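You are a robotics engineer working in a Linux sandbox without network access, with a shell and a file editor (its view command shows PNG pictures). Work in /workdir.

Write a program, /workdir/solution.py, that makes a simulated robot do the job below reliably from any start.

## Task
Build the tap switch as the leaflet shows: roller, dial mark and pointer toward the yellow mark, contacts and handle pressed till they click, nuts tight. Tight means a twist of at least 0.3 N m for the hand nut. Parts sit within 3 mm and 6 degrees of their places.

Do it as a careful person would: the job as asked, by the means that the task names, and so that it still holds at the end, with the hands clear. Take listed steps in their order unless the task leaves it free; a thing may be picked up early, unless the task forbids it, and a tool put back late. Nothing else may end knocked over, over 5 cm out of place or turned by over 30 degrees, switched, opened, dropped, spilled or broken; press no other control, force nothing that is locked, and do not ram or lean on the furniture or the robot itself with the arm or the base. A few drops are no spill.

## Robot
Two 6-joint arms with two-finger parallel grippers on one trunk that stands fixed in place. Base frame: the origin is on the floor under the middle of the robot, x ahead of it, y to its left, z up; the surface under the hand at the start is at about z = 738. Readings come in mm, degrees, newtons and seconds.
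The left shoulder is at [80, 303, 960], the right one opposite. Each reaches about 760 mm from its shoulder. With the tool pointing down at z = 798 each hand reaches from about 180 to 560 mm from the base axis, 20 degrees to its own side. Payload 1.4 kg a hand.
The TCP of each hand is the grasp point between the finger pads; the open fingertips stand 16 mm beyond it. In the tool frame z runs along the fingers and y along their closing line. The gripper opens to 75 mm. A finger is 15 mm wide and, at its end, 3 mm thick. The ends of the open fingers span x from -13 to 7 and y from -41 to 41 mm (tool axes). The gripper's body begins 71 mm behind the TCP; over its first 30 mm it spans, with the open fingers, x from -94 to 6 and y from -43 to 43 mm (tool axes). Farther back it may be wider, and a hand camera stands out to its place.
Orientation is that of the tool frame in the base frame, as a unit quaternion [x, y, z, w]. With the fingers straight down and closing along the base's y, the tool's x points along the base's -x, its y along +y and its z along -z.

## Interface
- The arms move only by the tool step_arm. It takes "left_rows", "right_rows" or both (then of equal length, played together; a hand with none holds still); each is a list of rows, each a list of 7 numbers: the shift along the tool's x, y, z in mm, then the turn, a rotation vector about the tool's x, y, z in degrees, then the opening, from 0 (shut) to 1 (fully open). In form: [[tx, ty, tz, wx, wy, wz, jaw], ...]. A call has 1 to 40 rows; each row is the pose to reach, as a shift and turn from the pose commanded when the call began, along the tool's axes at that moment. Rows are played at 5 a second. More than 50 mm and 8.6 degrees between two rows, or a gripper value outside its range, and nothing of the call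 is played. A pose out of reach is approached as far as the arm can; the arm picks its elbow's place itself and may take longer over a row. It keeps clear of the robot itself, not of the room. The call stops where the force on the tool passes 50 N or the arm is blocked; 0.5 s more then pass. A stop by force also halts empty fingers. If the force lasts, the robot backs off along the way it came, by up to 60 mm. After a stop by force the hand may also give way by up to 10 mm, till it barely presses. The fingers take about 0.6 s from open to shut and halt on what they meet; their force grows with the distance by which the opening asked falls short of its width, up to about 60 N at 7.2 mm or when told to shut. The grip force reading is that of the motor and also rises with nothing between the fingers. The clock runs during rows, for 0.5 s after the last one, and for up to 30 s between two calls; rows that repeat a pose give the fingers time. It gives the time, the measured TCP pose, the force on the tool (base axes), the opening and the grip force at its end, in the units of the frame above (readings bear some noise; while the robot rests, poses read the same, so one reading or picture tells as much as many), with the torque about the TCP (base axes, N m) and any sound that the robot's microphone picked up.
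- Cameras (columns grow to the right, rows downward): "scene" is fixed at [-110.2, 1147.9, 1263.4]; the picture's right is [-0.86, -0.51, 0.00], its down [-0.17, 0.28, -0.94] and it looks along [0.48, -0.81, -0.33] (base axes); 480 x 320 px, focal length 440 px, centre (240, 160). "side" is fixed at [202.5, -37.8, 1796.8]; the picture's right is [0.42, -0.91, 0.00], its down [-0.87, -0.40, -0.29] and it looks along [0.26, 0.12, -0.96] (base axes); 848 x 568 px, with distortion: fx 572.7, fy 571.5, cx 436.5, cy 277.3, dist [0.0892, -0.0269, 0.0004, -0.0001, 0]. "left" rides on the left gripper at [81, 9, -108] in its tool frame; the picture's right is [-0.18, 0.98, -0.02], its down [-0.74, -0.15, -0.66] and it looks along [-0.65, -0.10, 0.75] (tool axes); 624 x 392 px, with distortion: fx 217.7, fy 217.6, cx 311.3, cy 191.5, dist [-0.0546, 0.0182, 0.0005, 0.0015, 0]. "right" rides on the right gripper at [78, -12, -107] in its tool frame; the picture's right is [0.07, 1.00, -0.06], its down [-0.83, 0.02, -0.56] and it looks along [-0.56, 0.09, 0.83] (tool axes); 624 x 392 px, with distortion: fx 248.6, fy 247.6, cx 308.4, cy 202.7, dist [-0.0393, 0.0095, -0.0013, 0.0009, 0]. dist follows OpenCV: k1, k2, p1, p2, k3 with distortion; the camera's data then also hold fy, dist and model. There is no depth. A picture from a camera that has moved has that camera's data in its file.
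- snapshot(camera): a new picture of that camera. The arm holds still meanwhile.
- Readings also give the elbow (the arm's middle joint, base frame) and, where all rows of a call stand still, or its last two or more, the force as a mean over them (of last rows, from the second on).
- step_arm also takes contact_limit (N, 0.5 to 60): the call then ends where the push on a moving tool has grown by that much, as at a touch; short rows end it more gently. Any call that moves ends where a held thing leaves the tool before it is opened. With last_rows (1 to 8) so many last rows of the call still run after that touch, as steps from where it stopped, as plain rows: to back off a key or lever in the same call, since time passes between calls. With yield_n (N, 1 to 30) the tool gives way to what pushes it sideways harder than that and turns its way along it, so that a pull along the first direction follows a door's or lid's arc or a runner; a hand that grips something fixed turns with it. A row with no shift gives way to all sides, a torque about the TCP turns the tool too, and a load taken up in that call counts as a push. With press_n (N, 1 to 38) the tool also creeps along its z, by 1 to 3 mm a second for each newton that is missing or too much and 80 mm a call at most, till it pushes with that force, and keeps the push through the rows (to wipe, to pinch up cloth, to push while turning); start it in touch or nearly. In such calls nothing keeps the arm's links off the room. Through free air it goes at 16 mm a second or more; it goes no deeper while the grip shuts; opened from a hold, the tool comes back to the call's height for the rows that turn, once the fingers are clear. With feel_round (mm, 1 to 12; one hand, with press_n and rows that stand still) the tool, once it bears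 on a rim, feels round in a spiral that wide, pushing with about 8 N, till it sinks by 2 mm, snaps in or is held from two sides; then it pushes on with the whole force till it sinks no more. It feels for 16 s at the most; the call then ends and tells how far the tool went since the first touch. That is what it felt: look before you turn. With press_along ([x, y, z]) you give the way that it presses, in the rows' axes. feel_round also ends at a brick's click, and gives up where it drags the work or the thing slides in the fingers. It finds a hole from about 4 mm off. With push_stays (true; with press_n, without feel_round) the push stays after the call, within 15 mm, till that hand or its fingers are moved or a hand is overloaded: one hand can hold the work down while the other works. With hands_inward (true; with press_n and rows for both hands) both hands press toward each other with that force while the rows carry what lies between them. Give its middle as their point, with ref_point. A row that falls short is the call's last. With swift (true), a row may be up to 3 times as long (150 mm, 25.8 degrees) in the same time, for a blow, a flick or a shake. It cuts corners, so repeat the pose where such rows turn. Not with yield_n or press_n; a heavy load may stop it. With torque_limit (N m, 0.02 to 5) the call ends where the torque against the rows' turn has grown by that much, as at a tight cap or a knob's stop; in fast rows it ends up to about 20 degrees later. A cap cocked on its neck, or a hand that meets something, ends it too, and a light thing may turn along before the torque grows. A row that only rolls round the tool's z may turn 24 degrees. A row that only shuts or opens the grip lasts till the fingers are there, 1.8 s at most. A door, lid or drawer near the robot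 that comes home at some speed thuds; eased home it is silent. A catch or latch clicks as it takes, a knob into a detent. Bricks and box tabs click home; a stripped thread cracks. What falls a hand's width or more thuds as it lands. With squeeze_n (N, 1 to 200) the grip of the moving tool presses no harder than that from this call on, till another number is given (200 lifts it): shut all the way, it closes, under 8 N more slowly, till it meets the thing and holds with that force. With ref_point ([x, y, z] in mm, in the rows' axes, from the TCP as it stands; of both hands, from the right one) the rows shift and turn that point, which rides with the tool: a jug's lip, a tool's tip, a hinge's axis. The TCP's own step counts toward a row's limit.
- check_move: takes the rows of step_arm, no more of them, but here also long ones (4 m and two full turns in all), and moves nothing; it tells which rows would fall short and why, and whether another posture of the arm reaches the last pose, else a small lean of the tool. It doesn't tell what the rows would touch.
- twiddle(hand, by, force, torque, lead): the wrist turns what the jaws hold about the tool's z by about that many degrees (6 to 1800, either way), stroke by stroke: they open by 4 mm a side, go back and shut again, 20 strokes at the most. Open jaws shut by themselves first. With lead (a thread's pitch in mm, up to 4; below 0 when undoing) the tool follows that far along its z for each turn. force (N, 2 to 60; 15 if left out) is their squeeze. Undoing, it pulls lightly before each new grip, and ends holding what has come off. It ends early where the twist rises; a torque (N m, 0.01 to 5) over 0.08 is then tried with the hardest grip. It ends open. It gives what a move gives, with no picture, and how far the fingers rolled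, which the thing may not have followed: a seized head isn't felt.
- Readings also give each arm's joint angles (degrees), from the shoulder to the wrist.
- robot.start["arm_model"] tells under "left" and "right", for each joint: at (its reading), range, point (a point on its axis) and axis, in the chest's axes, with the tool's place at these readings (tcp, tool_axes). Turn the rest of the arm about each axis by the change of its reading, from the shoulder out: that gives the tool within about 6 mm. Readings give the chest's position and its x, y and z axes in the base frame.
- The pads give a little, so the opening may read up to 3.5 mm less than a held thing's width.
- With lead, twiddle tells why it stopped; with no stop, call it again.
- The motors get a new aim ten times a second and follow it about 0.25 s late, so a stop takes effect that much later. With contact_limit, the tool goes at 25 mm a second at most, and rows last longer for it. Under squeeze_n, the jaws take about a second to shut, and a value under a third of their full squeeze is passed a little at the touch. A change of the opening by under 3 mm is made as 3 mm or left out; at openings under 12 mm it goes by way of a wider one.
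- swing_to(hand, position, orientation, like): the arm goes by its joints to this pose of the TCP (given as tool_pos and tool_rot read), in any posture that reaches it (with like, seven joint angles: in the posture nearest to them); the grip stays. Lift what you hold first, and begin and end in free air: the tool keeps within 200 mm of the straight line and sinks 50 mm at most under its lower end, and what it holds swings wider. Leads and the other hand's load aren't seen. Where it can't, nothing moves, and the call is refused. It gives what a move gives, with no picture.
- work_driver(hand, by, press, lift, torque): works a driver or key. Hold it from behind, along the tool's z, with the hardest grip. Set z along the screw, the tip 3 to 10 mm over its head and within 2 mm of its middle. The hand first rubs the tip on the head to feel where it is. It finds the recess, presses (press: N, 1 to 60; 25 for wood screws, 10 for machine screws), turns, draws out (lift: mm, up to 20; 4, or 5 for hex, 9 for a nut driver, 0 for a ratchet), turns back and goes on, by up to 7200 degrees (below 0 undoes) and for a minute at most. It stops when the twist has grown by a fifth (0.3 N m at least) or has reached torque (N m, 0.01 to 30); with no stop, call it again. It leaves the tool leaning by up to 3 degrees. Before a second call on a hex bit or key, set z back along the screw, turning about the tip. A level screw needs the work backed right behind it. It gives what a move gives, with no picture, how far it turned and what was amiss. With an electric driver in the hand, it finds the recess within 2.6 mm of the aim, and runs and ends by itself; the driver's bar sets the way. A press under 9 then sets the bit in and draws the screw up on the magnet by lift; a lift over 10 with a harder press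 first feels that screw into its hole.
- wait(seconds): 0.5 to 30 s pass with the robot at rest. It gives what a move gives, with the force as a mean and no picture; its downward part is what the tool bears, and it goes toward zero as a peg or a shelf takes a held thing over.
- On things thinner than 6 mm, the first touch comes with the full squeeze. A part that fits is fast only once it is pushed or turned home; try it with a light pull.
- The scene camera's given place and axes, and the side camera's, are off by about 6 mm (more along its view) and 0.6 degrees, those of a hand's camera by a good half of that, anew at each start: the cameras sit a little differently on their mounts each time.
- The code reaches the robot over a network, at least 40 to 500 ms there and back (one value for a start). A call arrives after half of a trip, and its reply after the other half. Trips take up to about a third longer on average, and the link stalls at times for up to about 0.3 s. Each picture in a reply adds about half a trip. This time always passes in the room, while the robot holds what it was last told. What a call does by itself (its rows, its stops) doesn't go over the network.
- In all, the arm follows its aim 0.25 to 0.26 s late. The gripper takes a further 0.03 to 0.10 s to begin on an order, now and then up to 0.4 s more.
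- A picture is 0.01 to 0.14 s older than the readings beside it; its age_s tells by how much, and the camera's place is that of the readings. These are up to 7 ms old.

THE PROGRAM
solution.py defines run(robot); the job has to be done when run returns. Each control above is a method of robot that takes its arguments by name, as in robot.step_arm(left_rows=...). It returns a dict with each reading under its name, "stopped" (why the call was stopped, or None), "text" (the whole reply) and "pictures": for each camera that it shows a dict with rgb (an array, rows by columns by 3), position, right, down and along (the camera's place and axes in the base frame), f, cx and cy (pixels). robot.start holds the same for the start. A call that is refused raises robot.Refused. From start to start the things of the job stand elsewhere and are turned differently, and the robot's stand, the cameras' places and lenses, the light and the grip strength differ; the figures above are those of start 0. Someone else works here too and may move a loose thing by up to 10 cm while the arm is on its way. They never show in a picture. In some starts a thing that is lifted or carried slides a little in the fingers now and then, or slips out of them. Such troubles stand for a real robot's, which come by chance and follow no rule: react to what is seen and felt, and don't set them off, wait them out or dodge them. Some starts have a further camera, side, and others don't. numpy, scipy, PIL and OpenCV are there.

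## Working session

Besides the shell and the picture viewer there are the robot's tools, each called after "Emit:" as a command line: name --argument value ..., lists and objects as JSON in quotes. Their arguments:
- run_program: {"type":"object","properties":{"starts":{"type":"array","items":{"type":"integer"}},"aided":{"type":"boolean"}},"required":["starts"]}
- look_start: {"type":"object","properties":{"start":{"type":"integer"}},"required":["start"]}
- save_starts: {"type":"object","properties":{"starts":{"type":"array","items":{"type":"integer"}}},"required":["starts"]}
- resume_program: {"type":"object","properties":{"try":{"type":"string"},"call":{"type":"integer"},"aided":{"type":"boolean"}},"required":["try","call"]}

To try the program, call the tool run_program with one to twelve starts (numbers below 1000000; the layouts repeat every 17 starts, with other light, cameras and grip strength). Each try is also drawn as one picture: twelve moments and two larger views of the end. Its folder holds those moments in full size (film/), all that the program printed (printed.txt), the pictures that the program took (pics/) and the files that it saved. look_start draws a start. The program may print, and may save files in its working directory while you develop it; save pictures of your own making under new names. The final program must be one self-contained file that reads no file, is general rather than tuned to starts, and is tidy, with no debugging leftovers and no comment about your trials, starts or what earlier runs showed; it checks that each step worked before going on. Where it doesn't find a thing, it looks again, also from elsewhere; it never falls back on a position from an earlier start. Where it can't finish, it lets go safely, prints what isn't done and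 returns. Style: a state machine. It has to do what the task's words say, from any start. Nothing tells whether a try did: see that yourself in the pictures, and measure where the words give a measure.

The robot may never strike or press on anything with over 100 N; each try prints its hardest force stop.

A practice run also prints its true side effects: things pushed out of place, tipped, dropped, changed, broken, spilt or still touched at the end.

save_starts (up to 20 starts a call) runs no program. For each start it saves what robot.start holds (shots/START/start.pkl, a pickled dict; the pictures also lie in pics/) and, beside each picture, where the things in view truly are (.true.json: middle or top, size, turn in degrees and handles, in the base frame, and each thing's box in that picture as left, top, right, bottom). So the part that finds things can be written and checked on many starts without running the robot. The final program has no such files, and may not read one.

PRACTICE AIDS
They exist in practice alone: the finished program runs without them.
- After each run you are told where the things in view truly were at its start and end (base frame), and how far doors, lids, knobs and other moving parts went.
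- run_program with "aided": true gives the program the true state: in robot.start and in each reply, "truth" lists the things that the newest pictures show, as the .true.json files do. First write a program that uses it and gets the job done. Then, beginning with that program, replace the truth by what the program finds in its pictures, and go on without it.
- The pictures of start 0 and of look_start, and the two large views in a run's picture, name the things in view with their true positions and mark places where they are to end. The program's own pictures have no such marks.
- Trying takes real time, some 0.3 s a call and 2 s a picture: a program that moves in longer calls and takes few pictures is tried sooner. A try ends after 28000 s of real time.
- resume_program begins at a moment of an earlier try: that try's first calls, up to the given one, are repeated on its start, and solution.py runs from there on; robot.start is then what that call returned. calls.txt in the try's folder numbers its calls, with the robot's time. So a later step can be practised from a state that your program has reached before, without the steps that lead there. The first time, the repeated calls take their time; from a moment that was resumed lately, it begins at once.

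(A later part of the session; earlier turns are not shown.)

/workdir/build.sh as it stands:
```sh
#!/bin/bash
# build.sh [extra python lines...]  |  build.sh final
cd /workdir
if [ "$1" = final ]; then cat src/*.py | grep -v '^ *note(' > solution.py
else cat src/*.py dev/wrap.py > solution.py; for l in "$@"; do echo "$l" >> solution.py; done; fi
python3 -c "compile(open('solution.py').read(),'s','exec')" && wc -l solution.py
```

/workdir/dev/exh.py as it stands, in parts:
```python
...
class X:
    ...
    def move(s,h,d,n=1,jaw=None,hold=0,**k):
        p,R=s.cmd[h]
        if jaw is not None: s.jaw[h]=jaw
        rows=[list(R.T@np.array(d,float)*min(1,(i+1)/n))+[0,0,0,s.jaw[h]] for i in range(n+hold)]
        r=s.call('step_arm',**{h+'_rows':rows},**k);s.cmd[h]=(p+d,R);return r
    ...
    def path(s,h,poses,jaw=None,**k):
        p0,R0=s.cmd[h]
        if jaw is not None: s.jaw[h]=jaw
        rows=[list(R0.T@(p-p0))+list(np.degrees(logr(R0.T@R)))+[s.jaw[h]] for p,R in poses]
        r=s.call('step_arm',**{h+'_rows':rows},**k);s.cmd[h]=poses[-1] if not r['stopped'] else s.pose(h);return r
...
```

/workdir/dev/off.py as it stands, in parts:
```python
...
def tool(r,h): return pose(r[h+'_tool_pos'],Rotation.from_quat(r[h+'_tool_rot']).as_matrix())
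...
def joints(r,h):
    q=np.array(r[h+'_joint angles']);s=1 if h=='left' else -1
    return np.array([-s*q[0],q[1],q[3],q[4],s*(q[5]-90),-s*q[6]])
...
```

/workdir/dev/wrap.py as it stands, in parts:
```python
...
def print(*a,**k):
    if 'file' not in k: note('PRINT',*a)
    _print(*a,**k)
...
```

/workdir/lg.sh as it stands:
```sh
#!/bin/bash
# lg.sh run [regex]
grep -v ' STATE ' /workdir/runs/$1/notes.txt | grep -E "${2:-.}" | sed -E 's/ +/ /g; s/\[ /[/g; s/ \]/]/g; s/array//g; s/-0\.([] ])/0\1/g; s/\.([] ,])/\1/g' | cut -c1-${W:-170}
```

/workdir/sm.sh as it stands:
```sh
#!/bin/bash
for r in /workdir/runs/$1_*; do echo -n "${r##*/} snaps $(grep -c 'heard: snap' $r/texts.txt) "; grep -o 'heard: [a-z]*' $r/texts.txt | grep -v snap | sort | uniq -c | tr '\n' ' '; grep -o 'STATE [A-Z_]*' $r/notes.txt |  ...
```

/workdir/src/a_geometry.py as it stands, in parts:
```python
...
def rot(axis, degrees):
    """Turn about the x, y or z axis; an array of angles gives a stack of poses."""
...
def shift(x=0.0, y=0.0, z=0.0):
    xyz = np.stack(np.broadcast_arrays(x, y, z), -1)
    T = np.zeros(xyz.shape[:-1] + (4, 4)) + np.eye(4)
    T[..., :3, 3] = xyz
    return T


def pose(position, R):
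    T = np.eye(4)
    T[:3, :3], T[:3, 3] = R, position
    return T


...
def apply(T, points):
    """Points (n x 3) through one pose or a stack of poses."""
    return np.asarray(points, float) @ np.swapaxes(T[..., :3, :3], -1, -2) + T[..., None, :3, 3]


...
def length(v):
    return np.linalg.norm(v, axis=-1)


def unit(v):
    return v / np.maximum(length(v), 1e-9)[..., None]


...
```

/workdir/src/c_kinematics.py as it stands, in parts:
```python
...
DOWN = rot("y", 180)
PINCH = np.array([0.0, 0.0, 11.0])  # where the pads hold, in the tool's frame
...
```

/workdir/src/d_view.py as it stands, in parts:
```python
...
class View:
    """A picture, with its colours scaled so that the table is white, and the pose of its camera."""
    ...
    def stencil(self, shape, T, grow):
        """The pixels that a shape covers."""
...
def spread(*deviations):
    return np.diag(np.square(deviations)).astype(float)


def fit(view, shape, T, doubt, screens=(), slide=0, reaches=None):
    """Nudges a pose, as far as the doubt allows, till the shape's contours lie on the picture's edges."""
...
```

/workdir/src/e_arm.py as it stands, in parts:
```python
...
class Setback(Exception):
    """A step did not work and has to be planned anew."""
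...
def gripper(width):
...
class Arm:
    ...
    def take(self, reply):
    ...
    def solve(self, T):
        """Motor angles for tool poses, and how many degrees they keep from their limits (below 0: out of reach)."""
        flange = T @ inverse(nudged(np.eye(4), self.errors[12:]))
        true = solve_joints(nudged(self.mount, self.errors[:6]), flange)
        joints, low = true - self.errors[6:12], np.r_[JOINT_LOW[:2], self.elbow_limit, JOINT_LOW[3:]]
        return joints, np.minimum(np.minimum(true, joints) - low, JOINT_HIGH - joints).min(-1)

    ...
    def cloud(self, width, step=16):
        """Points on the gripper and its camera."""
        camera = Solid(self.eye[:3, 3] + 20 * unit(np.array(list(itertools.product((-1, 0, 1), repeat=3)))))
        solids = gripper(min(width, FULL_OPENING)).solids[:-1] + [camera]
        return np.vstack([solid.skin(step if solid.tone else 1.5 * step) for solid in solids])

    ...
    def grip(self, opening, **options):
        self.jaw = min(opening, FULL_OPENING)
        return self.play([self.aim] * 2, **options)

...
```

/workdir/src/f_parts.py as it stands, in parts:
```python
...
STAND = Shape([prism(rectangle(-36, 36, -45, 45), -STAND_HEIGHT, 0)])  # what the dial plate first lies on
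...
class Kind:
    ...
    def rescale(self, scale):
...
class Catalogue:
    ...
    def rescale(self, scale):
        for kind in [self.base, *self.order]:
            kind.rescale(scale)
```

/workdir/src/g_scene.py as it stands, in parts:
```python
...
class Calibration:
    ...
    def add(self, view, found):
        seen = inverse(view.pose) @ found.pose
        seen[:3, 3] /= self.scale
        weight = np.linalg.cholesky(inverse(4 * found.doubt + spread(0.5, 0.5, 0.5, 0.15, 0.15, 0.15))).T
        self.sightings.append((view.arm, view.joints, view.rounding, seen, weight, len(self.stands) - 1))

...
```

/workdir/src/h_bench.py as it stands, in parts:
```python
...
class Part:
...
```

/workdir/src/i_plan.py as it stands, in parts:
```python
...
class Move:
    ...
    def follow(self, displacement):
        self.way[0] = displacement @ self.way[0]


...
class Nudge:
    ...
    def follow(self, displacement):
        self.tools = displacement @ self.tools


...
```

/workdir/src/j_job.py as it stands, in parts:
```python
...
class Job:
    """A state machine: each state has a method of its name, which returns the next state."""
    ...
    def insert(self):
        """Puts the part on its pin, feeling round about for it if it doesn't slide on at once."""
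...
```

```bash
cd /workdir && W=140 ./lg.sh 033_start72 | head -30
```

```text
58 137s cling rotor 79.9 71.9 24.1 [ov1]
63 144s cling rotor 28.3 91.9 58.7 [ov2]
63 144s cpu 1.6 MB 123
```

```bash
cd /workdir && cat > dev/drop.py <<'E'
_carry=Job.carry;DROPPED=set();_rng=np.random.default_rng(int(time.time()))
def _carry2(s,T):
    k=s.move.part.kind.name;a=s.arm
    if k in DROPPED: return _carry(s,T)
    DROPPED.add(k);P=a.pose;d=unit((T[:3,3]-P[:3,3])*(1,1,0))*12
    a.follow([shift(z=15)@P,shift(z=30)@P]);a.jaw=min(75,a.width+25)
    a.follow([shift(*d[:2],38)@P,shift(*2*d[:2],48)@P,shift(*2*d[:2],62)@P]);a.grip(0)
    raise Setback('TEST DROP '+k)
Job.carry=_carry2
E
./build.sh "STOP=lambda job: job.patience<10" "$(cat dev/drop.py)"
```

```text
1945 solution.py
```

Emit:
run_program --starts '[70,72,85,88,96,99]'

```text
start 70: the program ran to its end; ended at 1667 s after 786 calls; force stops 0; side effects: none; picture: runs/034_start70/film.png
truly, at the start (base frame, mm): tap switch base middle [539.0, -63.0, 781.0], turned -109.0 degrees; rotor middle [412.0, 217.0, 768.0], turned 58.0 degrees; spacer middle [405.0, 97.0, 757.0], turned 156.0 degrees; spacer middle [528.0, 157.0, 757.0], turned -156.0 degrees; dial plate middle [590.0, -295.0, 752.0], turned -91.0 degrees; fixed contact middle [414.0, 12.0, 741.0], turned 16.0 degrees; fixed contact middle [610.0, 87.0, 741.0], turned -142.0 degrees; fixed contact middle [451.0, 260.0, 741.0], turned 106.0 degrees; fixed contact middle [523.0, 280.0, 741.0], turned -122.0 degrees; fixed contact middle [565.0, 216.0, 741.0], turned 92.0 degrees; fixed contact middle [462.0, 374.0, 741.0], turned 152.0 degrees; hand nut middle [395.0, 279.0, 744.0], turned -36.0 degrees; hand nut middle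 [378.0, -65.0, 744.0], turned 3.0 degrees; pointer handle middle [410.0, -292.0, 747.0], turned 130.0 degrees
truly, at the end (base frame, mm): tap switch base middle [324.0, 24.0, 781.0], turned 139.0 degrees; rotor middle [333.0, 34.0, 796.0], turned 139.0 degrees; spacer middle [381.0, -25.0, 784.0], turned 136.0 degrees; spacer middle [267.0, 73.0, 784.0], turned -10.0 degrees; dial plate middle [323.0, 24.0, 810.0], turned 139.0 degrees; fixed contact middle [331.0, 60.0, 774.0], turned 45.0 degrees; fixed contact middle [359.0, 36.0, 774.0], turned 50.0 degrees; fixed contact middle [352.0, 0.0, 774.0], turned 150.0 degrees; fixed contact middle [317.0, -12.0, 774.0], turned -8.0 degrees; fixed contact middle [290.0, 12.0, 774.0], turned 171.0 degrees; fixed contact middle [297.0, 48.0, 774.0], turned 109.0 degrees; hand nut middle [268.0, 73.0, 823.0], turned -122.0 degrees; hand nut middle [381.0, -25.0, 823.0], turned 35.0 degrees; pointer handle middle [323.0, 22.0, 830.0], turned 139.0 degrees
SET_DOWN: TEST DROP contact
SET_DOWN: TEST DROP hand nut
TOW: the right hand lost its hold
SET_DOWN: TEST DROP spacer
INSERT: TEST DROP rotor
INSERT: TEST DROP dial plate
INSERT: TEST DROP handle

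start 72: the program ran to its end; ended at 1699 s after 781 calls; force stops 0; side effects: none; picture: runs/034_start72/film.png
truly, at the start (base frame, mm): tap switch base middle [394.0, 123.0, 788.0], turned -177.0 degrees; rotor middle [347.0, -30.0, 775.0], turned 84.0 degrees; spacer middle [331.0, 308.0, 764.0], turned 76.0 degrees; spacer middle [512.0, 289.0, 764.0], turned -120.0 degrees; dial plate middle [675.0, -143.0, 760.0], turned -84.0 degrees; fixed contact middle [439.0, 278.0, 749.0], turned 173.0 degrees; fixed contact middle [581.0, 174.0, 749.0], turned -136.0 degrees; fixed contact middle [635.0, 142.0, 749.0], turned 3.0 degrees; fixed contact middle [386.0, 470.0, 749.0], turned 163.0 degrees; fixed contact middle [510.0, -135.0, 749.0], turned 110.0 degrees; fixed contact middle [553.0, 373.0, 749.0], turned 52.0 degrees; hand nut middle [497.0, 363.0, 751.0], turned 36.0 degrees; hand nut middle [682.0, 497.0, 751.0], turned 148.0 degrees; pointer handle middle [565.0, 86.0, 754.0], turned 68.0 degrees
truly, at the end (base frame, mm): tap switch base middle [334.0, 30.0, 788.0], turned -121.0 degrees; rotor middle [323.0, 37.0, 802.0], turned -121.0 degrees; spacer middle [373.0, 93.0, 791.0], turned -95.0 degrees; spacer middle [295.0, -34.0, 791.0], turned 15.0 degrees; dial plate middle [335.0, 30.0, 817.0], turned -121.0 degrees; fixed contact middle [316.0, 0.0, 781.0], turned 79.0 degrees; fixed contact middle [353.0, 61.0, 781.0], turned 40.0 degrees; fixed contact middle [317.0, 62.0, 781.0], turned -165.0 degrees; fixed contact middle [370.0, 29.0, 781.0], turned 122.0 degrees; fixed contact middle [351.0, -1.0, 781.0], turned -60.0 degrees; fixed contact middle [298.0, 31.0, 781.0], turned -1.0 degrees; hand nut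 middle [296.0, -33.0, 830.0], turned 175.0 degrees; hand nut middle [373.0, 93.0, 830.0], turned -134.0 degrees; pointer handle middle [336.0, 30.0, 836.0], turned -121.0 degrees
SET_DOWN: TEST DROP rotor
SET_DOWN: TEST DROP contact
INSERT: TEST DROP spacer
SET_DOWN: TEST DROP dial plate
INSERT: TEST DROP hand nut
SET_DOWN: TEST DROP handle

start 85: the program ran to its end; ended at 730 s after 321 calls; force stops 0; side effects: none; picture: runs/034_start85/film.png
truly, at the start (base frame, mm): tap switch base middle [348.0, 56.0, 788.0], turned -5.0 degrees; rotor middle [444.0, 317.0, 774.0], turned 35.0 degrees; spacer middle [474.0, 206.0, 762.0], turned 33.0 degrees; spacer middle [651.0, 394.0, 762.0], turned -96.0 degrees; dial plate middle [620.0, -209.0, 757.0], turned -87.0 degrees; fixed contact middle [512.0, 30.0, 746.0], turned -24.0 degrees; fixed contact middle [593.0, 98.0, 746.0], turned 93.0 degrees; fixed contact middle [496.0, 265.0, 746.0], turned 99.0 degrees; fixed contact middle [761.0, -179.0, 746.0], turned 177.0 degrees; fixed contact middle [378.0, 303.0, 746.0], turned -84.0 degrees; fixed contact middle [445.0, 252.0, 746.0], turned 118.0 degrees; hand nut middle [316.0, -211.0, 748.0], turned -130.0 degrees; hand nut middle [478.0, 472.0, 748.0], turned 45.0 degrees; pointer handle middle [410.0, -286.0, 751.0], turned -3.0 degrees
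truly, at the end (base frame, mm): tap switch base middle [316.0, 2.0, 788.0], turned 29.0 degrees; rotor middle [444.0, 317.0, 774.0], turned 35.0 degrees; spacer middle [474.0, 206.0, 762.0], turned 33.0 degrees; spacer middle [651.0, 394.0, 762.0], turned -96.0 degrees; dial plate middle [620.0, -209.0, 757.0], turned -87.0 degrees; fixed contact middle [315.0, -37.0, 780.0], turned -108.0 degrees; fixed contact middle [349.0, 20.0, 780.0], turned -124.0 degrees; fixed contact middle [282.0, -17.0, 780.0], turned 37.0 degrees; fixed contact middle [761.0, -179.0, 746.0], turned 177.0 degrees; fixed contact middle [283.0, 22.0, 780.0], turned 17.0 degrees; fixed contact middle [316.0, 40.0, 780.0], turned -138.0 degrees; hand nut middle [316.0, -211.0, 748.0], turned -130.0 degrees; hand nut middle [478.0, 472.0, 748.0], turned 45.0 degrees; pointer handle middle [410.0, -286.0, 751.0], turned -3.0 degrees; leaflet middle [781.0, 104.0, 879.0], turned -90.0 degrees
SET_DOWN: TEST DROP contact

start 88: the program ran to its end; ended at 1613 s after 772 calls; force stops 0; side effects: none; picture: runs/034_start88/film.png
truly, at the start (base frame, mm): tap switch base middle [576.0, 246.0, 776.0], turned -92.0 degrees; rotor middle [482.0, 408.0, 764.0], turned 97.0 degrees; spacer middle [614.0, 382.0, 752.0], turned -177.0 degrees; spacer middle [499.0, -73.0, 752.0], turned 135.0 degrees; dial plate middle [687.0, -111.0, 749.0], turned -87.0 degrees; fixed contact middle [568.0, -187.0, 738.0], turned 70.0 degrees; fixed contact middle [469.0, 359.0, 738.0], turned 55.0 degrees; fixed contact middle [655.0, 420.0, 738.0], turned -37.0 degrees; fixed contact middle [610.0, -66.0, 738.0], turned 10.0 degrees; fixed contact middle [531.0, 397.0, 738.0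], turned -85.0 degrees; fixed contact middle [504.0, -200.0, 738.0], turned -55.0 degrees; hand nut middle [520.0, 443.0, 740.0], turned 66.0 degrees; hand nut middle [395.0, 407.0, 740.0], turned 166.0 degrees; pointer handle middle [380.0, 72.0, 743.0], turned 56.0 degrees
truly, at the end (base frame, mm): tap switch base middle [324.0, -7.0, 776.0], turned -145.0 degrees; rotor middle [317.0, 3.0, 790.0], turned -144.0 degrees; spacer middle [383.0, 34.0, 779.0], turned -156.0 degrees; spacer middle [265.0, -48.0, 779.0], turned -6.0 degrees; dial plate middle [324.0, -6.0, 804.0], turned -145.0 degrees; fixed contact middle [293.0, 8.0, 769.0], turned -14.0 degrees; fixed contact middle [353.0, 13.0, 769.0], turned 104.0 degrees; fixed contact middle [327.0, -41.0, 769.0], turned 100.0 degrees; fixed contact middle [356.0, -21.0, 769.0], turned 83.0 degrees; fixed contact middle [321.0, 28.0, 769.0], turned 102.0 degrees; fixed contact middle [296.0, -27.0, 769.0], turned -25.0 degrees; hand nut middle [383.0, 35.0, 816.0], turned 132.0 degrees; hand nut middle [266.0, -48.0, 816.0], turned -157.0 degrees; pointer handle middle [325.0, -9.0, 822.0], turned -144.0 degrees
SET_DOWN: TEST DROP handle
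SET_DOWN: TEST DROP contact
INSERT: TEST DROP rotor
INSERT: TEST DROP spacer
SET_DOWN: TEST DROP dial plate
INSERT: TEST DROP hand nut

start 96: the program ran to its end; ended at 1621 s after 679 calls; force stops 0; side effects: none; picture: runs/034_start96/film.png
truly, at the start (base frame, mm): tap switch base middle [404.0, -116.0, 781.0], turned -4.0 degrees; rotor middle [563.0, 29.0, 768.0], turned -110.0 degrees; spacer middle [407.0, 170.0, 756.0], turned 95.0 degrees; spacer middle [590.0, 115.0, 756.0], turned 161.0 degrees; dial plate middle [640.0, -328.0, 750.0], turned -89.0 degrees; fixed contact middle [384.0, -291.0, 740.0], turned 42.0 degrees; fixed contact middle [535.0, 202.0, 740.0], turned -23.0 degrees; fixed contact middle [390.0, 221.0, 740.0], turned -168.0 degrees; fixed contact middle [584.0, -107.0, 740.0], turned -17.0 degrees; fixed contact middle [380.0, -395.0, 740.0], turned 48.0 degrees; fixed contact middle [625.0, -28.0, 740.0], turned -151.0 degrees; hand nut middle [408.0, 99.0, 742.0], turned -44.0 degrees; hand nut middle [561.0, 76.0, 742.0], turned -157.0 degrees; pointer handle middle [526.0, -286.0, 745.0], turned 25.0 degrees
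truly, at the end (base frame, mm): tap switch base middle [321.0, -4.0, 781.0], turned -70.0 degrees; rotor middle [308.0, -8.0, 797.0], turned -72.0 degrees; spacer middle [295.0, 70.0, 784.0], turned 21.0 degrees; spacer middle [348.0, -79.0, 784.0], turned 25.0 degrees; dial plate middle [320.0, -4.0, 812.0], turned -70.0 degrees; fixed contact middle [346.0, 25.0, 774.0], turned -107.0 degrees; fixed contact middle [334.0, -40.0, 774.0], turned 109.0 degrees; fixed contact middle [308.0, 32.0, 774.0], turned -128.0 degrees; fixed contact middle [359.0, -11.0, 774.0], turned 53.0 degrees; fixed contact middle [283.0, 3.0, 774.0], turned -117.0 degrees; fixed contact middle [296.0, -33.0, 774.0], turned -24.0 degrees; hand nut middle [294.0, 70.0, 826.0], turned -8.0 degrees; hand nut middle [347.0, -78.0, 826.0], turned -64.0 degrees; pointer handle middle [323.0, -3.0, 833.0], turned -70.0 degrees
SET_DOWN: TEST DROP contact
SET_DOWN: TEST DROP rotor
INSERT: TEST DROP spacer
SET_DOWN: TEST DROP dial plate
INSERT: TEST DROP hand nut
INSERT: TEST DROP handle

start 99: the program ran to its end; ended at 2196 s after 996 calls; force stops 0; side effects: none; picture: runs/034_start99/film.png
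truly, at the start (base frame, mm): tap switch base middle [447.0, -28.0, 781.0], turned -178.0 degrees; rotor middle [433.0, 164.0, 769.0], turned 95.0 degrees; spacer middle [293.0, 233.0, 757.0], turned 177.0 degrees; spacer middle [675.0, 9.0, 757.0], turned -86.0 degrees; dial plate middle [647.0, -255.0, 754.0], turned -100.0 degrees; fixed contact middle [630.0, -93.0, 743.0], turned 133.0 degrees; fixed contact middle [430.0, 294.0, 743.0], turned -6.0 degrees; fixed contact middle [524.0, 123.0, 743.0], turned 126.0 degrees; fixed contact middle [630.0, 168.0, 743.0], turned -158.0 degrees; fixed contact middle [626.0, 12.0, 743.0], turned 86.0 degrees; fixed contact middle [521.0, 415.0, 743.0], turned 49.0 degrees; hand nut middle [465.0, -206.0, 745.0], turned 30.0 degrees; hand nut middle [375.0, -375.0, 745.0], turned -25.0 degrees; pointer handle middle [521.0, -202.0, 748.0], turned 178.0 degrees
truly, at the end (base frame, mm): tap switch base middle [350.0, 4.0, 781.0], turned 162.0 degrees; rotor middle [354.0, 16.0, 795.0], turned 163.0 degrees; spacer middle [281.0, 27.0, 784.0], turned 138.0 degrees; spacer middle [419.0, -18.0, 784.0], turned -124.0 degrees; dial plate middle [350.0, 5.0, 809.0], turned 162.0 degrees; fixed contact middle [383.0, -7.0, 774.0], turned -67.0 degrees; fixed contact middle [376.0, 28.0, 774.0], turned -130.0 degrees; fixed contact middle [316.0, 15.0, 774.0], turned 122.0 degrees; fixed contact middle [343.0, 38.0, 774.0], turned 16.0 degrees; fixed contact middle [357.0, -30.0, 774.0], turned -136.0 degrees; fixed contact middle [324.0, -19.0, 774.0], turned -49.0 degrees; hand nut middle [281.0, 26.0, 822.0], turned -22.0 degrees; hand nut middle [418.0, -18.0, 822.0], turned -70.0 degrees; pointer handle middle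 [290.0, -205.0, 747.0], turned -87.0 degrees
SET_DOWN: TEST DROP contact
INSERT: TEST DROP rotor
INSERT: TEST DROP spacer
SET_DOWN: TEST DROP dial plate
INSERT: TEST DROP hand nut
TIGHTEN: the fingers missed the hand nut
INSERT: TEST DROP handle
INSERT: the base is not where it was
```

```bash
cd /workdir; ./sm.sh 034; W=150 ./lg.sh 034_start85 | tail -9; echo; W=170 ./lg.sh 034_start99 | grep -v stroke | grep -A22 'TIGHTEN: the fingers'; echo ...;  W=150 ./lg.sh 034_start99 | grep -A22 'TEST DROP handle'
```

```text
034_start70 snaps 7 FIND_BASE:4 NUDGE:1 PLAN:52 RECOVER:7 SEARCH:10 SURVEY:1 TOW:4 maxtry 0 786 1667s cpu 69.6 MB 206
034_start72 snaps 7 FIND_BASE:2 NUDGE:2 PLAN:52 RECOVER:6 SEARCH:10 SURVEY:1 TOW:2 maxtry 0 781 1699s cpu 64.4 MB 205
034_start85 snaps 5 FIND_BASE:1 INSPECT:5 PLAN:27 RECOVER:1 SEARCH:3 SURVEY:1 TOW:1 maxtry 0 321 729s cpu 55.4 MB 206
034_start88 snaps 7 FIND_BASE:2 NUDGE:1 PLAN:59 RECOVER:6 SEARCH:18 SURVEY:1 TOW:2 maxtry 0 772 1613s cpu 62.9 MB 193
034_start96 snaps 7 FIND_BASE:1 NUDGE:1 PLAN:45 RECOVER:6 SEARCH:7 SURVEY:1 TOW:1 maxtry 0 679 1621s cpu 46.9 MB 206
034_start99 snaps 6 FIND_BASE:2 NUDGE:31 PLAN:78 RECOVER:8 SEARCH:39 SURVEY:1 TOW:1 maxtry 0 996 2196s cpu 117.8 MB 205
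306 689s lower -3 [0.7 1 1.6 0 -0.2 0]
306 689s tried 0 [0.7 1 1.6 0 -0.2 0]
308 694s pressed 16 [362.9 19.7 795.3] snap
313 712s inspected contact 81.9 [796.1 -179.6 744.3] [0.3 2.1 0 0 0 1.1]
315 716s inspected contact 81.9 [799 -179.4 744.3] [2.9 0.2 0 0 0 -0.6]
317 720s inspected contact 77.1 [800.5 -178.7 744.3] [1.5 0.7 0 0 0 -0.2]
319 725s inspected contact 79.3 [801.8 -177.3 744.3] [1.2 1.4 0 0 0 0.4]
321 729s inspected contact 76.8 [802.7 -176.3 744.3] [1 1 0 0 0 -0.1]
321 729s cpu 55.4 MB 206

676 1410s PRINT TIGHTEN: the fingers missed the hand nut
681 1418s base 60.6 27.7 [8.4 -5.8 -1.4 0.1 0.2 -7.1] [ov96]
682 1420s hold 1.5 [0.2 -0.5 -0.8 271.4 76.8 776.1]
685 1428s holding [-3.1 1.1 1.1 -0.8 -1 -0.7]
695 1439s held [-1.2 0.7 0.8 -0.6 -0.7 -0.2]
701 1452s right handle Move 0.2 82.1 100.0 [510.3 -206 738.3] [0.5 -4.1 0 0 0 0.3] [ov97]
702 1454s down [-0.1 0.3 0.2 0.1 0.1 0]
703 1456s gripped 21.1 21.4 [-1.2 0.1 -2.3 0.1 0.1 0.1]
706 1460s PRINT INSERT: TEST DROP handle
713 1469s handle [(0.84, ([509, -204, 738]), 1.0), (0.61, ([723, -156, 738]), 1.0), (0.58, ([417, -61, 748]), 0.0)]
715 1480s right handle Move 1.4 72.3 100.0 [507.3 -203.8 737.5] [-1.3 0.5 0 0 0.1 -0.3] [ov98]
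716 1482s down [-1 0.6 -0.7 -0.1 0.2 0.1]
717 1483s gripped 21.1 21.4 [-1 0.4 -0.7 -0.1 0.2 0.1]
719 1492s in hand 77.5 77.9 77.9 [0.4 0.1 2.1 0 1.7 -0.1] 21.1 [ov99]
720 1494s set [0.1 0 -0.7 -0.3 0 0.2] [288.8 -151.2 737.5] [0.1 -0.1 -0.7 -0.3 0 0.2]
723 1496s cling handle 13.0 100.0 77.6 [ov100]
726 1506s left handle Move 0.2 75.6 100.0 [290.9 -150.3 737.5] [2 0.9 0 0 0 0.4] [ov101]
727 1508s down [-0.4 -0.8 1 -0.1 0 -0.1]
728 1510s gripped 21.1 21.4 [-0.8 -0.3 -2.1 0.1 0.1 -0.1]
730 1516s in hand 75.4 75.5 84.1 [-0.6 -0.1 1.8 0 1.4 0] 21.1 [ov102]
730 1516s base 15.9 32.9 [2.2 1.6 -2.4 0.1 0 1.1] [ov103]
730 1516s PRINT INSERT: the base is not where it was
734 1525s in hand 80.6 80.6 84.0 [-0.2 0 0.3 0 0 -0.1] 21.1 [ov104]
...
706 1460s PRINT INSERT: TEST DROP handle
713 1469s handle [(0.84, ([509, -204, 738]), 1.0), (0.61, ([723, -156, 738]), 1.0), (0.58, ([417, -61, 748]), 0.0)]
715 1480s right handle Move 1.4 72.3 100.0 [507.3 -203.8 737.5] [-1.3 0.5 0 0 0.1 -0.3] [ov98]
716 1482s down [-1 0.6 -0.7 -0.1 0.2 0.1]
717 1483s gripped 21.1 21.4 [-1 0.4 -0.7 -0.1 0.2 0.1]
719 1492s in hand 77.5 77.9 77.9 [0.4 0.1 2.1 0 1.7 -0.1] 21.1 [ov99]
720 1494s set [0.1 0 -0.7 -0.3 0 0.2] [288.8 -151.2 737.5] [0.1 -0.1 -0.7 -0.3 0 0.2]
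723 1496s cling handle 13.0 100.0 77.6 [ov100]
726 1506s left handle Move 0.2 75.6 100.0 [290.9 -150.3 737.5] [2 0.9 0 0 0 0.4] [ov101]
727 1508s down [-0.4 -0.8 1 -0.1 0 -0.1]
728 1510s gripped 21.1 21.4 [-0.8 -0.3 -2.1 0.1 0.1 -0.1]
730 1516s in hand 75.4 75.5 84.1 [-0.6 -0.1 1.8 0 1.4 0] 21.1 [ov102]
730 1516s base 15.9 32.9 [2.2 1.6 -2.4 0.1 0 1.1] [ov103]
730 1516s PRINT INSERT: the base is not where it was
734 1525s in hand 80.6 80.6 84.0 [-0.2 0 0.3 0 0 -0.1] 21.1 [ov104]
735 1527s set [-0.3 0.4 -2.1 0.1 -0.1 -0.2] [290.9 -150.3 737.5] [-0.3 0.5 -2.1 0.1 -0.1 -0.2]
738 1530s cling handle 12.7 100.0 83.1 [ov105]
756 1581s base [333.7 12.1] 59.7 [338.1 5.3 759.3] [-1.1 53.4] [True True]
756 1581s calibrated 8 0 97.1 737.5 [557.5 969.9 1798.8] [2.2 -1.2 -2.3 -0.4 -1.1 -0.3 -0.1 1.4 0.2 2.4 0.6 1.7 0.9 -0.1 -1.1 0.1 -0.2 0] [-2.2 1.2 2.
758 1590s right handle Nudge 9.5 85.8 82.4 [288.7 -148.9 737.5] [-0.9 3.2 0 0 0 -0.5] [ov106]
764 1603s handle [(1.0, ([284, -228, 738]), 1.0), (0.63, ([727, -152, 738]), 1.0), (0.57, ([731, -108, 738]), 1.0)]
766 1608s right handle Nudge 9.3 84.6 84.7 [283.4 -227.8 737.5] [-0.6 0.3 0 0 0 0.6] [ov107]
772 1621s handle [(0.9, ([278, -312, 738]), 1.0), (0.54, ([742, -182, 738]), 1.0), (0.41, ([255, -582, 738]), 1.0)]
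```

```bash
cd /workdir && cat > tmp/far.py <<'E'
import glob,json,numpy as np,re,collections
rows=[]
for d in glob.glob('shots/*'):
    s=int(d.split('/')[1]);th={}
    for f in glob.glob(d+'/**/*.true.json',recursive=True):
        j=json.load(open(f));j=j if isinstance(j,list) else j.get('things',j)
        for t in j:
            m=t.get('middle') or t.get('top');th[(t['name'],round(m[0]),round(m[1]))]=m
    r=[(round(np.hypot(m[0]-60,abs(m[1])-300)),k) for k,m in th.items() if k[0] not in('leaflet','dial plate','tap switch base')]
    rows.append((max(r),s,s%17,len(th)))
rows.sort(reverse=True);print(len(rows))
for r in rows[:14]: print(r)
E
python3 tmp/far.py; W=150 ./lg.sh 034_start85 'calibrated|contact \[' | cut -c1-150;  W=150 ./lg.sh 034_start99 'stroke|hold|held|base ' | awk '$1>625 && $1<696' | cut -c1-110 | tail -32
```

```text
52 119s calibrated 20 12 107.3 737.0 [361.8 55.9 -4.9] [-0.9 1.4 -0.7 -0.4 -1.4 0.1 0 1.4 0.1 -3.7 -0.7 1.9 0.6 0.2 -1.5 0 -0.2 0] [0.9 -1.4 1 0.2 -1.
52 119s contact [(1.12, ([391, 317, 744]), 0.0), (1.11, ([516, 36, 744]), -0.0), (1.11, ([516, 36, 744]), -0.0), (1.1, ([794, -180, 744]), 0.0), (1.1,
52 119s contact [(1.01, ([612, 85, 744]), 0.0)]
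115 276s calibrated 8 8 107.1 738.8 [329.3 0.7 28.6] [-1.4 1.7 1.1 -0.2 -1.3 0 0 1.4 -0.1 -3.5 -0.7 1.8 0.5 0 -0.7 0 -0.1 0] [1.4 -1.7 -1.3 0.1 -1.4 -
130 312s contact [(1.09, ([387, 323, 746]), 0.0)]
626 1303s stroke 0 100 1080 25.9 6.0 [7.2 -0.1 -0.9 0.7 -1 0.4] 1.0 False 
630 1312s stroke 0 100 1170 25.2 8.0 [7.7 0.9 -1.3 1 -1.3 0.8] 1.1 False 
634 1321s stroke 0 100 1260 25.2 8.0 [6.3 -2.2 -0.6 0.5 -0.8 0.3] 1.0 False 
638 1330s stroke 0 100 1350 25.4 9.0 [6.5 -3 -1 0.3 -0.6 0.5] 1.2 False 
642 1339s stroke 0 100 1440 24.0 6.0 [7 -2 -1.2 0.7 -0.9 0.5] 1.2 False 
646 1348s stroke 0 100 1530 23.3 1.0 [7.4 -1.9 -1.5 0.7 -0.9 0.1] 0.9 False 
650 1357s stroke 0 100 1620 24.0 9.0 [7.3 -2.5 -1.9 0.5 -0.8 0] 0.9 False 
654 1366s stroke 0 100 1710 23.5 4.0 [7.7 -2.6 -1.5 0.5 -0.8 0.1] 0.9 False 
658 1374s stroke 0 100 1800 23.5 12.0 [8.1 -1.7 -1.6 0.6 -1 0.8] 1.4 False 
662 1383s stroke 0 100 1890 23.8 12.0 [7.4 -2.8 -1 0.8 -1.1 0.4] 1.2 False 
666 1392s stroke 0 100 1980 22.1 19.0 [9.6 0 0.1 0.8 -1.5 0.6] 1.3 False 
670 1399s stroke 2 14 1984 24.0 3.0 [-4.1 -3.8 -1.4 -0.7 0.7 0] 0.1 False 
671 1400s stroke 1 18 1988 24.0 14.0 [-3.9 -3.2 -1.4 -0.9 0.8 0] 0.1 False 
673 1403s stroke 0 43.3 2013.3 22.1 -3.0 [0.5 0.4 -1.3 -0.2 0.2 0] 0.1 True 
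673 1403s held [6.3 -1.3 1.1 -0.2 -2.6 0.2]
681 1418s base 60.6 27.7 [8.4 -5.8 -1.4 0.1 0.2 -7.1] [ov96]
682 1420s hold 1.5 [0.2 -0.5 -0.8 271.4 76.8 776.1]
685 1428s holding [-3.1 1.1 1.1 -0.8 -1 -0.7]
688 1432s stroke 0 11.4 4 26.9 -9.0 [-2.1 -2.2 -1.2 -0.4 0.1 0] 0.0 True 
689 1433s stroke 2 15.4 8 26.9 43.0 [-1 -2.3 -0.1 -0.3 0.1 3.3] 3.2 False 
690 1434s stroke 2 19.4 12 26.9 53.0 [-1.2 -2.5 -0.6 -0.4 0.5 4.6] 4.5 False 
691 1435s stroke 2 23.4 16 26.9 59.0 [-2.4 -4 -0.7 -0.3 0.7 5] 4.9 False 
692 1436s stroke 2 27.4 20 26.9 65.0 [-2.8 -5.2 -0.9 -0.3 0.7 5.3] 5.5 False 
695 1439s held [-1.2 0.7 0.8 -0.6 -0.7 -0.2]Traceback (most recent call last):
  File "/workdir/tmp/far.py", line 8, in <module>
    m=t.get('middle') or t.get('top');th[(t['name'],round(m[0]),round(m[1]))]=m
                                                          ~^^^
TypeError: 'NoneType' object is not subscriptable
```

```bash
cd /workdir && sed -i 's/m=t.get(.middle.) or t.get(.top.);th/m=t.get("middle") or t.get("top") or [300,300];th/' tmp/far.py && python3 tmp/far.py; W=150 ./lg.sh 034_start99 'stroke|hold|held| base |calibr|seated' | awk '$1>400 && $1<626' | cut -c1-100 | awk '!/stroke/ || NR%2==0'
```

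```text
53
((240, ('spacer', 300, 300)), 999999, 8, 7)
((240, ('spacer', 300, 300)), 999998, 7, 7)
((240, ('spacer', 300, 300)), 900001, 4, 7)
((240, ('spacer', 300, 300)), 777777, 10, 7)
((240, ('spacer', 300, 300)), 654321, 8, 7)
((240, ('spacer', 300, 300)), 500000, 13, 7)
((240, ('spacer', 300, 300)), 123456, 2, 7)
((240, ('spacer', 300, 300)), 77777, 2, 7)
((240, ('spacer', 300, 300)), 20007, 15, 7)
((240, ('spacer', 300, 300)), 5003, 5, 7)
((240, ('spacer', 300, 300)), 1016, 13, 7)
((240, ('spacer', 300, 300)), 1015, 12, 7)
((240, ('spacer', 300, 300)), 1014, 11, 7)
((240, ('spacer', 300, 300)), 1013, 10, 7)
408 827s base 77.4 56.5 [0.2 -0.7 -2.1 -0.3 -0.3 0.2] [ov70]
419 840s seated spacer 92.4 71.2 [0.5 0.3 -0.6 0 0.6 -0.1] [ov72]
458 909s base 86.7 36.1 [-0.8 -0.3 -1.4 0.1 -0.1 0.2] [ov80]
466 926s seated dial plate 92.2 50.7 [-0.3 1 1.4 -0.1 0.2 0.1] [ov82]
487 964s base 79.6 19.8 [0.4 -1.2 -2.1 0 -0.4 0] [ov86]
497 975s seated hand nut 86.9 100.0 [0.1 0.2 2.7 -0.1 0.2 0.3] [ov88]
500 988s base 85.5 43.0 [-0.1 -0.4 -2.2 -0.1 0.4 0] [ov89]
501 990s hold 1.5 [-0.3 0.5 -0.8 397.9 -51.7 776.1]
504 998s holding [-1 -0.1 0.5 -0.6 0.2 0.1]
506 1006s stroke 0 240 225 26.6 7.0 [1.9 0.6 -1.2 0.3 -0.8 0.4] 0.5 False 
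514 1037s stroke 0 240 675 26.6 9.0 [0.7 0.5 -0.8 0.3 -0.5 0.1] 0.3 False 
522 1068s stroke 0 240 1125 26.6 8.0 [0.6 0.8 -0.7 0.5 -0.3 0.7] 1.0 False 
530 1100s stroke 0 240 1575 26.6 2.0 [0.1 0.8 -0.4 0.4 -0.4 0.1] 0.4 False 
539 1132s stroke 0 215.2 2000.2 26.4 1.0 [0.8 3.5 -0.2 0.4 -0.6 0] 0.0 True 
541 1134s stroke 2 223.2 2008.2 26.4 41.0 [0.2 2.7 -0.3 0.5 -0.4 3.6] 3.8 False 
543 1136s stroke 2 231.2 2016.2 26.6 55.0 [1.6 5.2 -0.2 0.5 -0.2 4.4] 4.3 False 
545 1138s stroke 2 239.2 2024.2 26.6 62.0 [3.5 8.6 -0.2 0.7 -0.4 5.7] 5.0 False 
548 1141s held [1.1 -1.8 0.2 -0.6 -0.1 0.2]
560 1174s base 77.9 39.5 [3.6 2.8 -2.5 -0.1 0 -5.2] [ov92]
574 1188s seated hand nut 80.9 100.0 [0.4 0.4 0.7 -0.1 0.3 0.2] [ov94]
576 1191s base 75.2 37.9 [3.2 3.1 -2.7 0 -0.2 -5] [ov95]
577 1193s hold 1.5 [0.2 -0.5 -0.8 271.4 76.8 776.1]
580 1201s holding [-1 0.2 1.3 -0.6 -1.1 -0.5]
586 1214s stroke 0 100 180 26.4 1.0 [2.9 -0.7 -0.5 0.3 -0.3 0.3] 0.6 False 
594 1232s stroke 0 100 360 26.4 3.0 [3.2 -1.2 -1.4 0.3 -0.2 0.5] 0.8 False 
602 1250s stroke 0 100 540 26.4 7.0 [5.1 -0.2 -0.9 0.7 -0.6 0.4] 0.9 False 
610 1268s stroke 0 100 720 26.4 8.0 [5.6 -0.2 -1.4 0.6 -0.5 0.4] 0.8 False 
618 1285s stroke 0 100 900 26.4 5.0 [5.6 -1.7 -1 0.4 -0.5 0.3] 0.9 False 
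```

```bash
cd /workdir && f=$(find shots/0 -name '*.true.json' | head -1); python3 -c "
import json;j=json.load(open('$f'));print(str(j)[:400])"
```

```text
{'time_s': 0.0, 'things': [{'name': 'tap switch base', 'centre': [348.0, 56.0, 788.0], 'size': [204.0, 145.0, 99.0], 'yaw': -5.0, 'tilt': 0, 'foot_top_z': [738.0, 837.0], 'box': [360, 285, 485, 420]}, {'name': 'rotor', 'centre': [444.0, 317.0, 774.0], 'size': [28.0, 46.0, 72.0], 'yaw': 35.0, 'tilt': 0, 'foot_top_z': [738.0, 810.0], 'box': [306, 236, 336, 256]}, {'name': 'spacer', 'centre': [474.0,
```

```bash
cd /workdir && sed -i 's/t.get("middle")/t.get("centre")/' tmp/far.py && python3 tmp/far.py
```

```text
53
((712, ('pointer handle', 744, -101)), 999999, 8, 14)
((712, ('pointer handle', 744, -101)), 654321, 8, 14)
((712, ('pointer handle', 744, -101)), 1011, 8, 14)
((712, ('pointer handle', 744, -101)), 8, 8, 14)
((711, ('fixed contact', 761, -179)), 1003, 0, 14)
((711, ('fixed contact', 761, -179)), 51, 0, 14)
((711, ('fixed contact', 761, -179)), 34, 0, 14)
((711, ('fixed contact', 761, -179)), 17, 0, 14)
((711, ('fixed contact', 761, -179)), 0, 0, 14)
((685, ('fixed contact', 685, 20)), 1002, 16, 14)
((685, ('fixed contact', 685, 20)), 101, 16, 14)
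((685, ('fixed contact', 685, 20)), 16, 16, 14)
((680, ('spacer', 675, 9)), 1000, 14, 14)
((680, ('spacer', 675, 9)), 14, 14, 14)
```

```bash
cd /workdir && for r in 028_start51 028_start42; do W=100 ./lg.sh $r 'calibrated' | head -1; W=130 ./lg.sh $r 'Nudge'; done; ls -d runs/*_start{0,34,8,17} 2>/dev/null | tr '\n' ' '
```

```text
51 93s calibrated 20 13 107.2 737.1 [361.6 55.7 -5] [-0.3 1.5 1.1 -0.2 -1.4 0.1 0 1.6 0.3 -4 -0.9 2.
266 533s right contact Nudge 14.6 74.0 86.4 [794.4 -185.4 744.4] [3.3 -4.3 0 0 0 0.4] [ov37]
274 550s right contact Nudge 17.2 85.0 100.0 [789.7 -214.1 745.8] [1.2 -2.9 0 0 0 -0.4] [ov38]
282 568s right contact Nudge 15.6 86.7 95.7 [789.2 -218.8 745.8] [1.5 -1.3 0 0 0 -0.2] [ov39]
290 587s right contact Nudge 14.6 83.6 84.1 [787.8 -245.1 745.8] [0.7 -3.1 0 0 0 1.4] [ov40]
298 605s right contact Nudge 9.5 90.3 100.0 [785.6 -280.9 745.8] [0.4 -1 0 0 0 0.8] [ov41]
306 623s right contact Nudge 8.8 90.3 100.0 [779.6 -281.3 745.8] [-0.5 -1.3 0 0 0 -1.1] [ov42]
314 640s right contact Nudge 7.1 84.9 100.0 [766.4 -284.8 745.8] [-0.4 0.4 0 0 0 -1.2] [ov43]
322 659s right contact Nudge 6.8 89.3 100.0 [759.5 -306 745.8] [0.1 0.5 0 0 0 0.1] [ov44]
330 680s right contact Nudge 6.4 85.9 100.0 [731 -343.5 745.8] [-1 -1.3 0 0 0 -1.7] [ov45]
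429 849s right dial plate Nudge 5.5 90.2 92.3 [634.5 -210.3 753.5] [0.9 -0.5 0.5 0 0 -0.2] [ov65]
51 95s calibrated 20 18 93.4 740.3 [549.9 76.1 -73.8] [0.3 1.4 -0.9 -0.1 -1.4 -0.2 -0.1 1.6 -0.2 0.9
545 1197s right handle Nudge 9.9 78.1 58.7 [741.9 -98.9 740.3] [-3.6 1.5 0 0 0 1.2] [ov65]
553 1214s right handle Nudge 13.9 86.4 100.0 [739.7 -100.9 739.4] [-1.2 0.4 0 0 0 0.5] [ov66]
561 1232s right handle Nudge 9.6 81.7 68.5 [754.9 -134.8 739.4] [-2 0.9 0 0 0 9] [ov67]
569 1249s right handle Nudge 6.5 84.2 100.0 [709.4 -172.1 739.4] [-1.1 0.9 0 0 0 -0.1] [ov68]
runs/004_start0 runs/005_start0 runs/006_start0 runs/007_start0 runs/008_start0 runs/009_start0 runs/010_start8 runs/025_start34 runs/026_start34 
```

```bash
cd /workdir && cat > tmp/reach.py <<'E'
import glob,pickle,sys
def note(*a,**k): pass
exec(''.join(open(f).read() for f in sorted(glob.glob('src/*.py'))))
np.set_printoptions(precision=1,suppress=True)
def load(run,k):
    st=pickle.load(open(f'runs/{run}/st/{k}.pkl','rb'))
    class R: start=pickle.load(open('shots/0/start.pkl','rb'));Refused=KeyError
    job=Job(R);B=job.bench;C=B.calibration
    for a,e,y in zip(job.arms,st['errors'],st['eyes']): a.errors,a.eye=e,y;a.take(st['last'])
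    C.scale,C.table,C.stands,sg=st['cal'];B.kinds.rescale(C.scale);K={k.name:k for k in B.kinds.order}
    B.base=Part(B.kinds.base,st['base']);B.parts=[Part(K[n],T,s,s is not None) for n,T,s in st['parts']];B.fixtures=[(STAND,T) for T in st['fix']];job.arm=job.arms[0]
    return job
if __name__=='__main__':
  job=load('034_start85',313);a=job.arms[1];B=job.bench;cl=a.cloud(0,8)
  for lim in (32,24,19):
    a.elbow_limit=lim;out=[]
    for tilt in (50,55,58,61,64,67,70,73):
        best=(0,)
        for roll in range(-110,111,10):
            r=np.arange(650,800,1.);T=a.mount@rot('z',10)@shift(r,0,B.table+9-a.mount[2,3])@rot('y',-tilt)@DOWN@rot('z',roll)@shift(*-PINCH)
            gap=apply(T[0],cl[cl[:,2]<-5])[:,2].min()-B.table;ok=a.solve(T)[1]>0
            if ok.any() and gap>3 and r[ok].max()>best[0]: best=(int(r[ok].max()),roll,round(gap))
        out.append((tilt,*best))
    print(lim,out)
E
python3 tmp/reach.py
```

```text
32 [(50, 721, -100, 11), (55, 728, -90, 15), (58, 734, 90, 11), (61, 739, 90, 6), (64, 0), (67, 0), (70, 0), (73, 0)]
24 [(50, 726, 100, 11), (55, 733, 90, 15), (58, 738, -90, 11), (61, 743, -90, 6), (64, 0), (67, 0), (70, 0), (73, 0)]
19 [(50, 728, 100, 11), (55, 734, -90, 15), (58, 740, 90, 11), (61, 745, 90, 6), (64, 0), (67, 0), (70, 0), (73, 0)]
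```

```bash
cd /workdir && cat dev/off.py | head -30; cat > tmp/dz.py <<'E'
import sys;sys.path.insert(0,'tmp')
from reach import *
cv2.setNumThreads(1)
K=Catalogue();rows=[]
for run in sorted(glob.glob('runs/028_*')+glob.glob('runs/029_*')+glob.glob('runs/034_*')):
    last=None;n=0
    for f in sorted(glob.glob(run+'/ov/*.pkl'),key=lambda f:int(f.split('/')[-1][:-4])):
        d=pickle.load(open(f,'rb'))
        if not(' Move ' in d['text'] or ' Nudge ' in d['text']) or 'plate' in d['text']: continue
        n+=1
        if n>36: break
        if d['scale']!=last: K.rescale(d['scale']);last=d['scale']
        KK={k.name:k for k in [K.base,*K.order]};name,T=d['items'][0]
        v=View.__new__(View);v.__dict__.update(d['view']);v.rgb=(cv2.imread(f"{run}/lk/{d['k']}.png")[:,:,::-1]/v.white).astype(np.float32);v.free=np.ones(v.rgb.shape[:2],np.uint8);v.free=1-v.stencil(gripper(round(v.width)),v.tool,2)
        scr=[(KK[n_].shape,S) for n_,S in d['things'] if length(S[:3,3]-T[:3,3])>30 or n_!=name]
        a=fit(v,KK[name].shape,T,spread(8,8,.7,.2,.2,12),scr);b=fit(v,KK[name].shape,T,spread(15,15,8,1,1,12),scr)
        rows.append((run[5:],name,v.hand,v.joints[2],np.degrees(np.arccos(-v.tool[2,2])),b.pose[2,3]-T[2,3],a.score,b.score,'Nudge' in d['text']))
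pickle.dump(rows,open('tmp/dz.pkl','wb'))
for name in ('contact','spacer','rotor','hand nut','handle'):
    print(name,end=': ')
    for lo,hi in((0,45),(45,60),(60,80),(80,110),(110,180)):
        x=np.array([r[5] for r in rows if r[1]==name and lo<=r[3]<hi and r[7]>.6])
        if len(x): print('e%d n%d %.1f±%.1f'%(lo,len(x),x.mean(),x.std()),end=' | ')
    print()
for r in rows:
    if r[3]<48 and '029_start70' not in r[0]: print(r[0],r[1],r[2],'e%.0f t%.0f dz %.1f %.2f %.2f'%r[3:8],'N'*r[8])
E
python3 tmp/dz.py
```

```text
import pickle,glob,sys,time,os,json
for f in sorted(glob.glob('/workdir/src/*.py')): exec(compile(open(f).read(),f,'exec'))
def note(*a): pass
np.set_printoptions(precision=2,suppress=True,linewidth=200)
def shots(run):
    S,log=pickle.load(open(f'/workdir/runs/{run}/log.pkl','rb'));last=S;out=[]
    for n,k,r in log:
        if 'time_s' in r: last=r
        if n=='snapshot': out.append((k['camera'],r['pictures'][k['camera']],last))
    return S,out
def tool(r,h): return pose(r[h+'_tool_pos'],Rotation.from_quat(r[h+'_tool_rot']).as_matrix())
def draw(view,items,box=None,size=(600,450),pad=12):
    """items: list of (shape,T cam)"""
    ol=[Outline(view,s,T,spacing=1.5) for s,T in items]
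    px=np.vstack([o.pixels for o in ol])
    if box is None:
        lo=px.min(0)-pad if len(px) else np.zeros(2);hi=px.max(0)+pad if len(px) else view.size
    else: lo,hi=np.array(box[:2]),np.array(box[2:])
    c=(lo+hi)/2;k=min(np.array(size)/(hi-lo))
    M=np.array([[-k,0,size[0]/2+k*c[0]],[0,-k,size[1]/2+k*c[1]]])
    im=cv2.warpAffine(np.clip(view.rgb*(190 if view.rgb.max()<20 else 1),0,255).astype(np.uint8)[:,:,::-1].copy(),M,size,flags=cv2.INTER_CUBIC)
    for p in px@M[:,:2].T+M[:,2]: cv2.circle(im,tuple(np.round(p*8).astype(int).tolist()),6,(0,255,0),-1,cv2.LINE_AA,3)
    return im
def grid(ims,cols,f='/workdir/tmp/a.png'):
    ims=list(ims)
    while len(ims)%cols: ims.append(ims[0]*0)
    cv2.imwrite(f,np.vstack([np.hstack(ims[i:i+cols]) for i in range(0,len(ims),cols)]))
def label(im,t): cv2.putText(im,t,(3,14),0,.5,(0,0,255),1,cv2.LINE_AA);return im
NOM={'tap switch base':[190,135,92],'dial plate':[180,86,8],'rotor':[26,42.5,67],'pointer handle':[22,60,24],'spacer':[22,22,44]}
def true_scale(tr):
contact: e0 n9 3.7±3.1 | e45 n57 0.8±2.9 | e60 n96 -0.8±2.2 | e80 n86 -1.0±2.2 | e110 n161 -1.9±2.0 | 
spacer: e0 n2 0.6±0.5 | e45 n8 0.4±1.0 | e60 n17 0.4±1.3 | e80 n16 0.2±1.0 | e110 n20 -0.7±1.2 | 
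rotor: e0 n2 -0.8±1.0 | e45 n4 -2.3±1.9 | e60 n5 -2.3±2.1 | e80 n16 -2.7±2.1 | e110 n8 -1.6±1.3 | 
hand nut: e0 n1 -1.2±0.0 | e45 n6 1.9±2.4 | e60 n22 1.0±1.6 | e80 n24 -0.3±1.4 | e110 n5 -0.1±0.9 | 
handle: e45 n12 1.4±2.3 | e60 n12 -1.5±2.3 | e80 n12 -2.2±1.5 | e110 n13 -2.7±0.8 | 
028_start32 contact right e46 t45 dz 0.0 0.93 0.93 
028_start42 contact left e45 t45 dz -1.9 0.92 0.92 
028_start51 contact left e47 t30 dz 3.2 0.80 0.90 
028_start51 contact right e39 t58 dz 5.2 0.79 0.92 N
028_start52 contact left e41 t30 dz -1.2 0.92 0.94 
028_start52 hand nut right e42 t0 dz -1.2 0.90 0.91 
029_start73 contact left e46 t45 dz 3.3 0.61 0.77 
029_start73 rotor left e39 t30 dz 0.2 0.78 0.78 
029_start74 rotor right e34 t0 dz -1.8 0.77 0.76 
029_start75 contact left e45 t45 dz 3.7 0.73 0.81 
029_start75 contact left e43 t45 dz 3.9 0.73 0.82 
029_start77 contact left e42 t15 dz -2.7 0.93 0.93 
029_start77 spacer left e38 t0 dz 1.1 0.84 0.83 
029_start80 spacer left e45 t1 dz 1.1 0.92 0.91 
029_start81 handle left e47 t30 dz -0.0 0.90 0.90 
029_start84 rotor left e47 t30 dz -0.6 0.78 0.79 
029_start84 rotor right e46 t0 dz -0.2 0.84 0.84 
034_start70 contact right e47 t45 dz 8.7 0.70 0.85 
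034_start70 contact left e46 t30 dz 0.9 0.94 0.94 
034_start72 hand nut left e46 t30 dz 0.5 0.53 0.54 
034_start88 spacer right e42 t0 dz 0.1 0.96 0.97 
034_start99 contact left e48 t45 dz -0.7 0.93 0.93 
```

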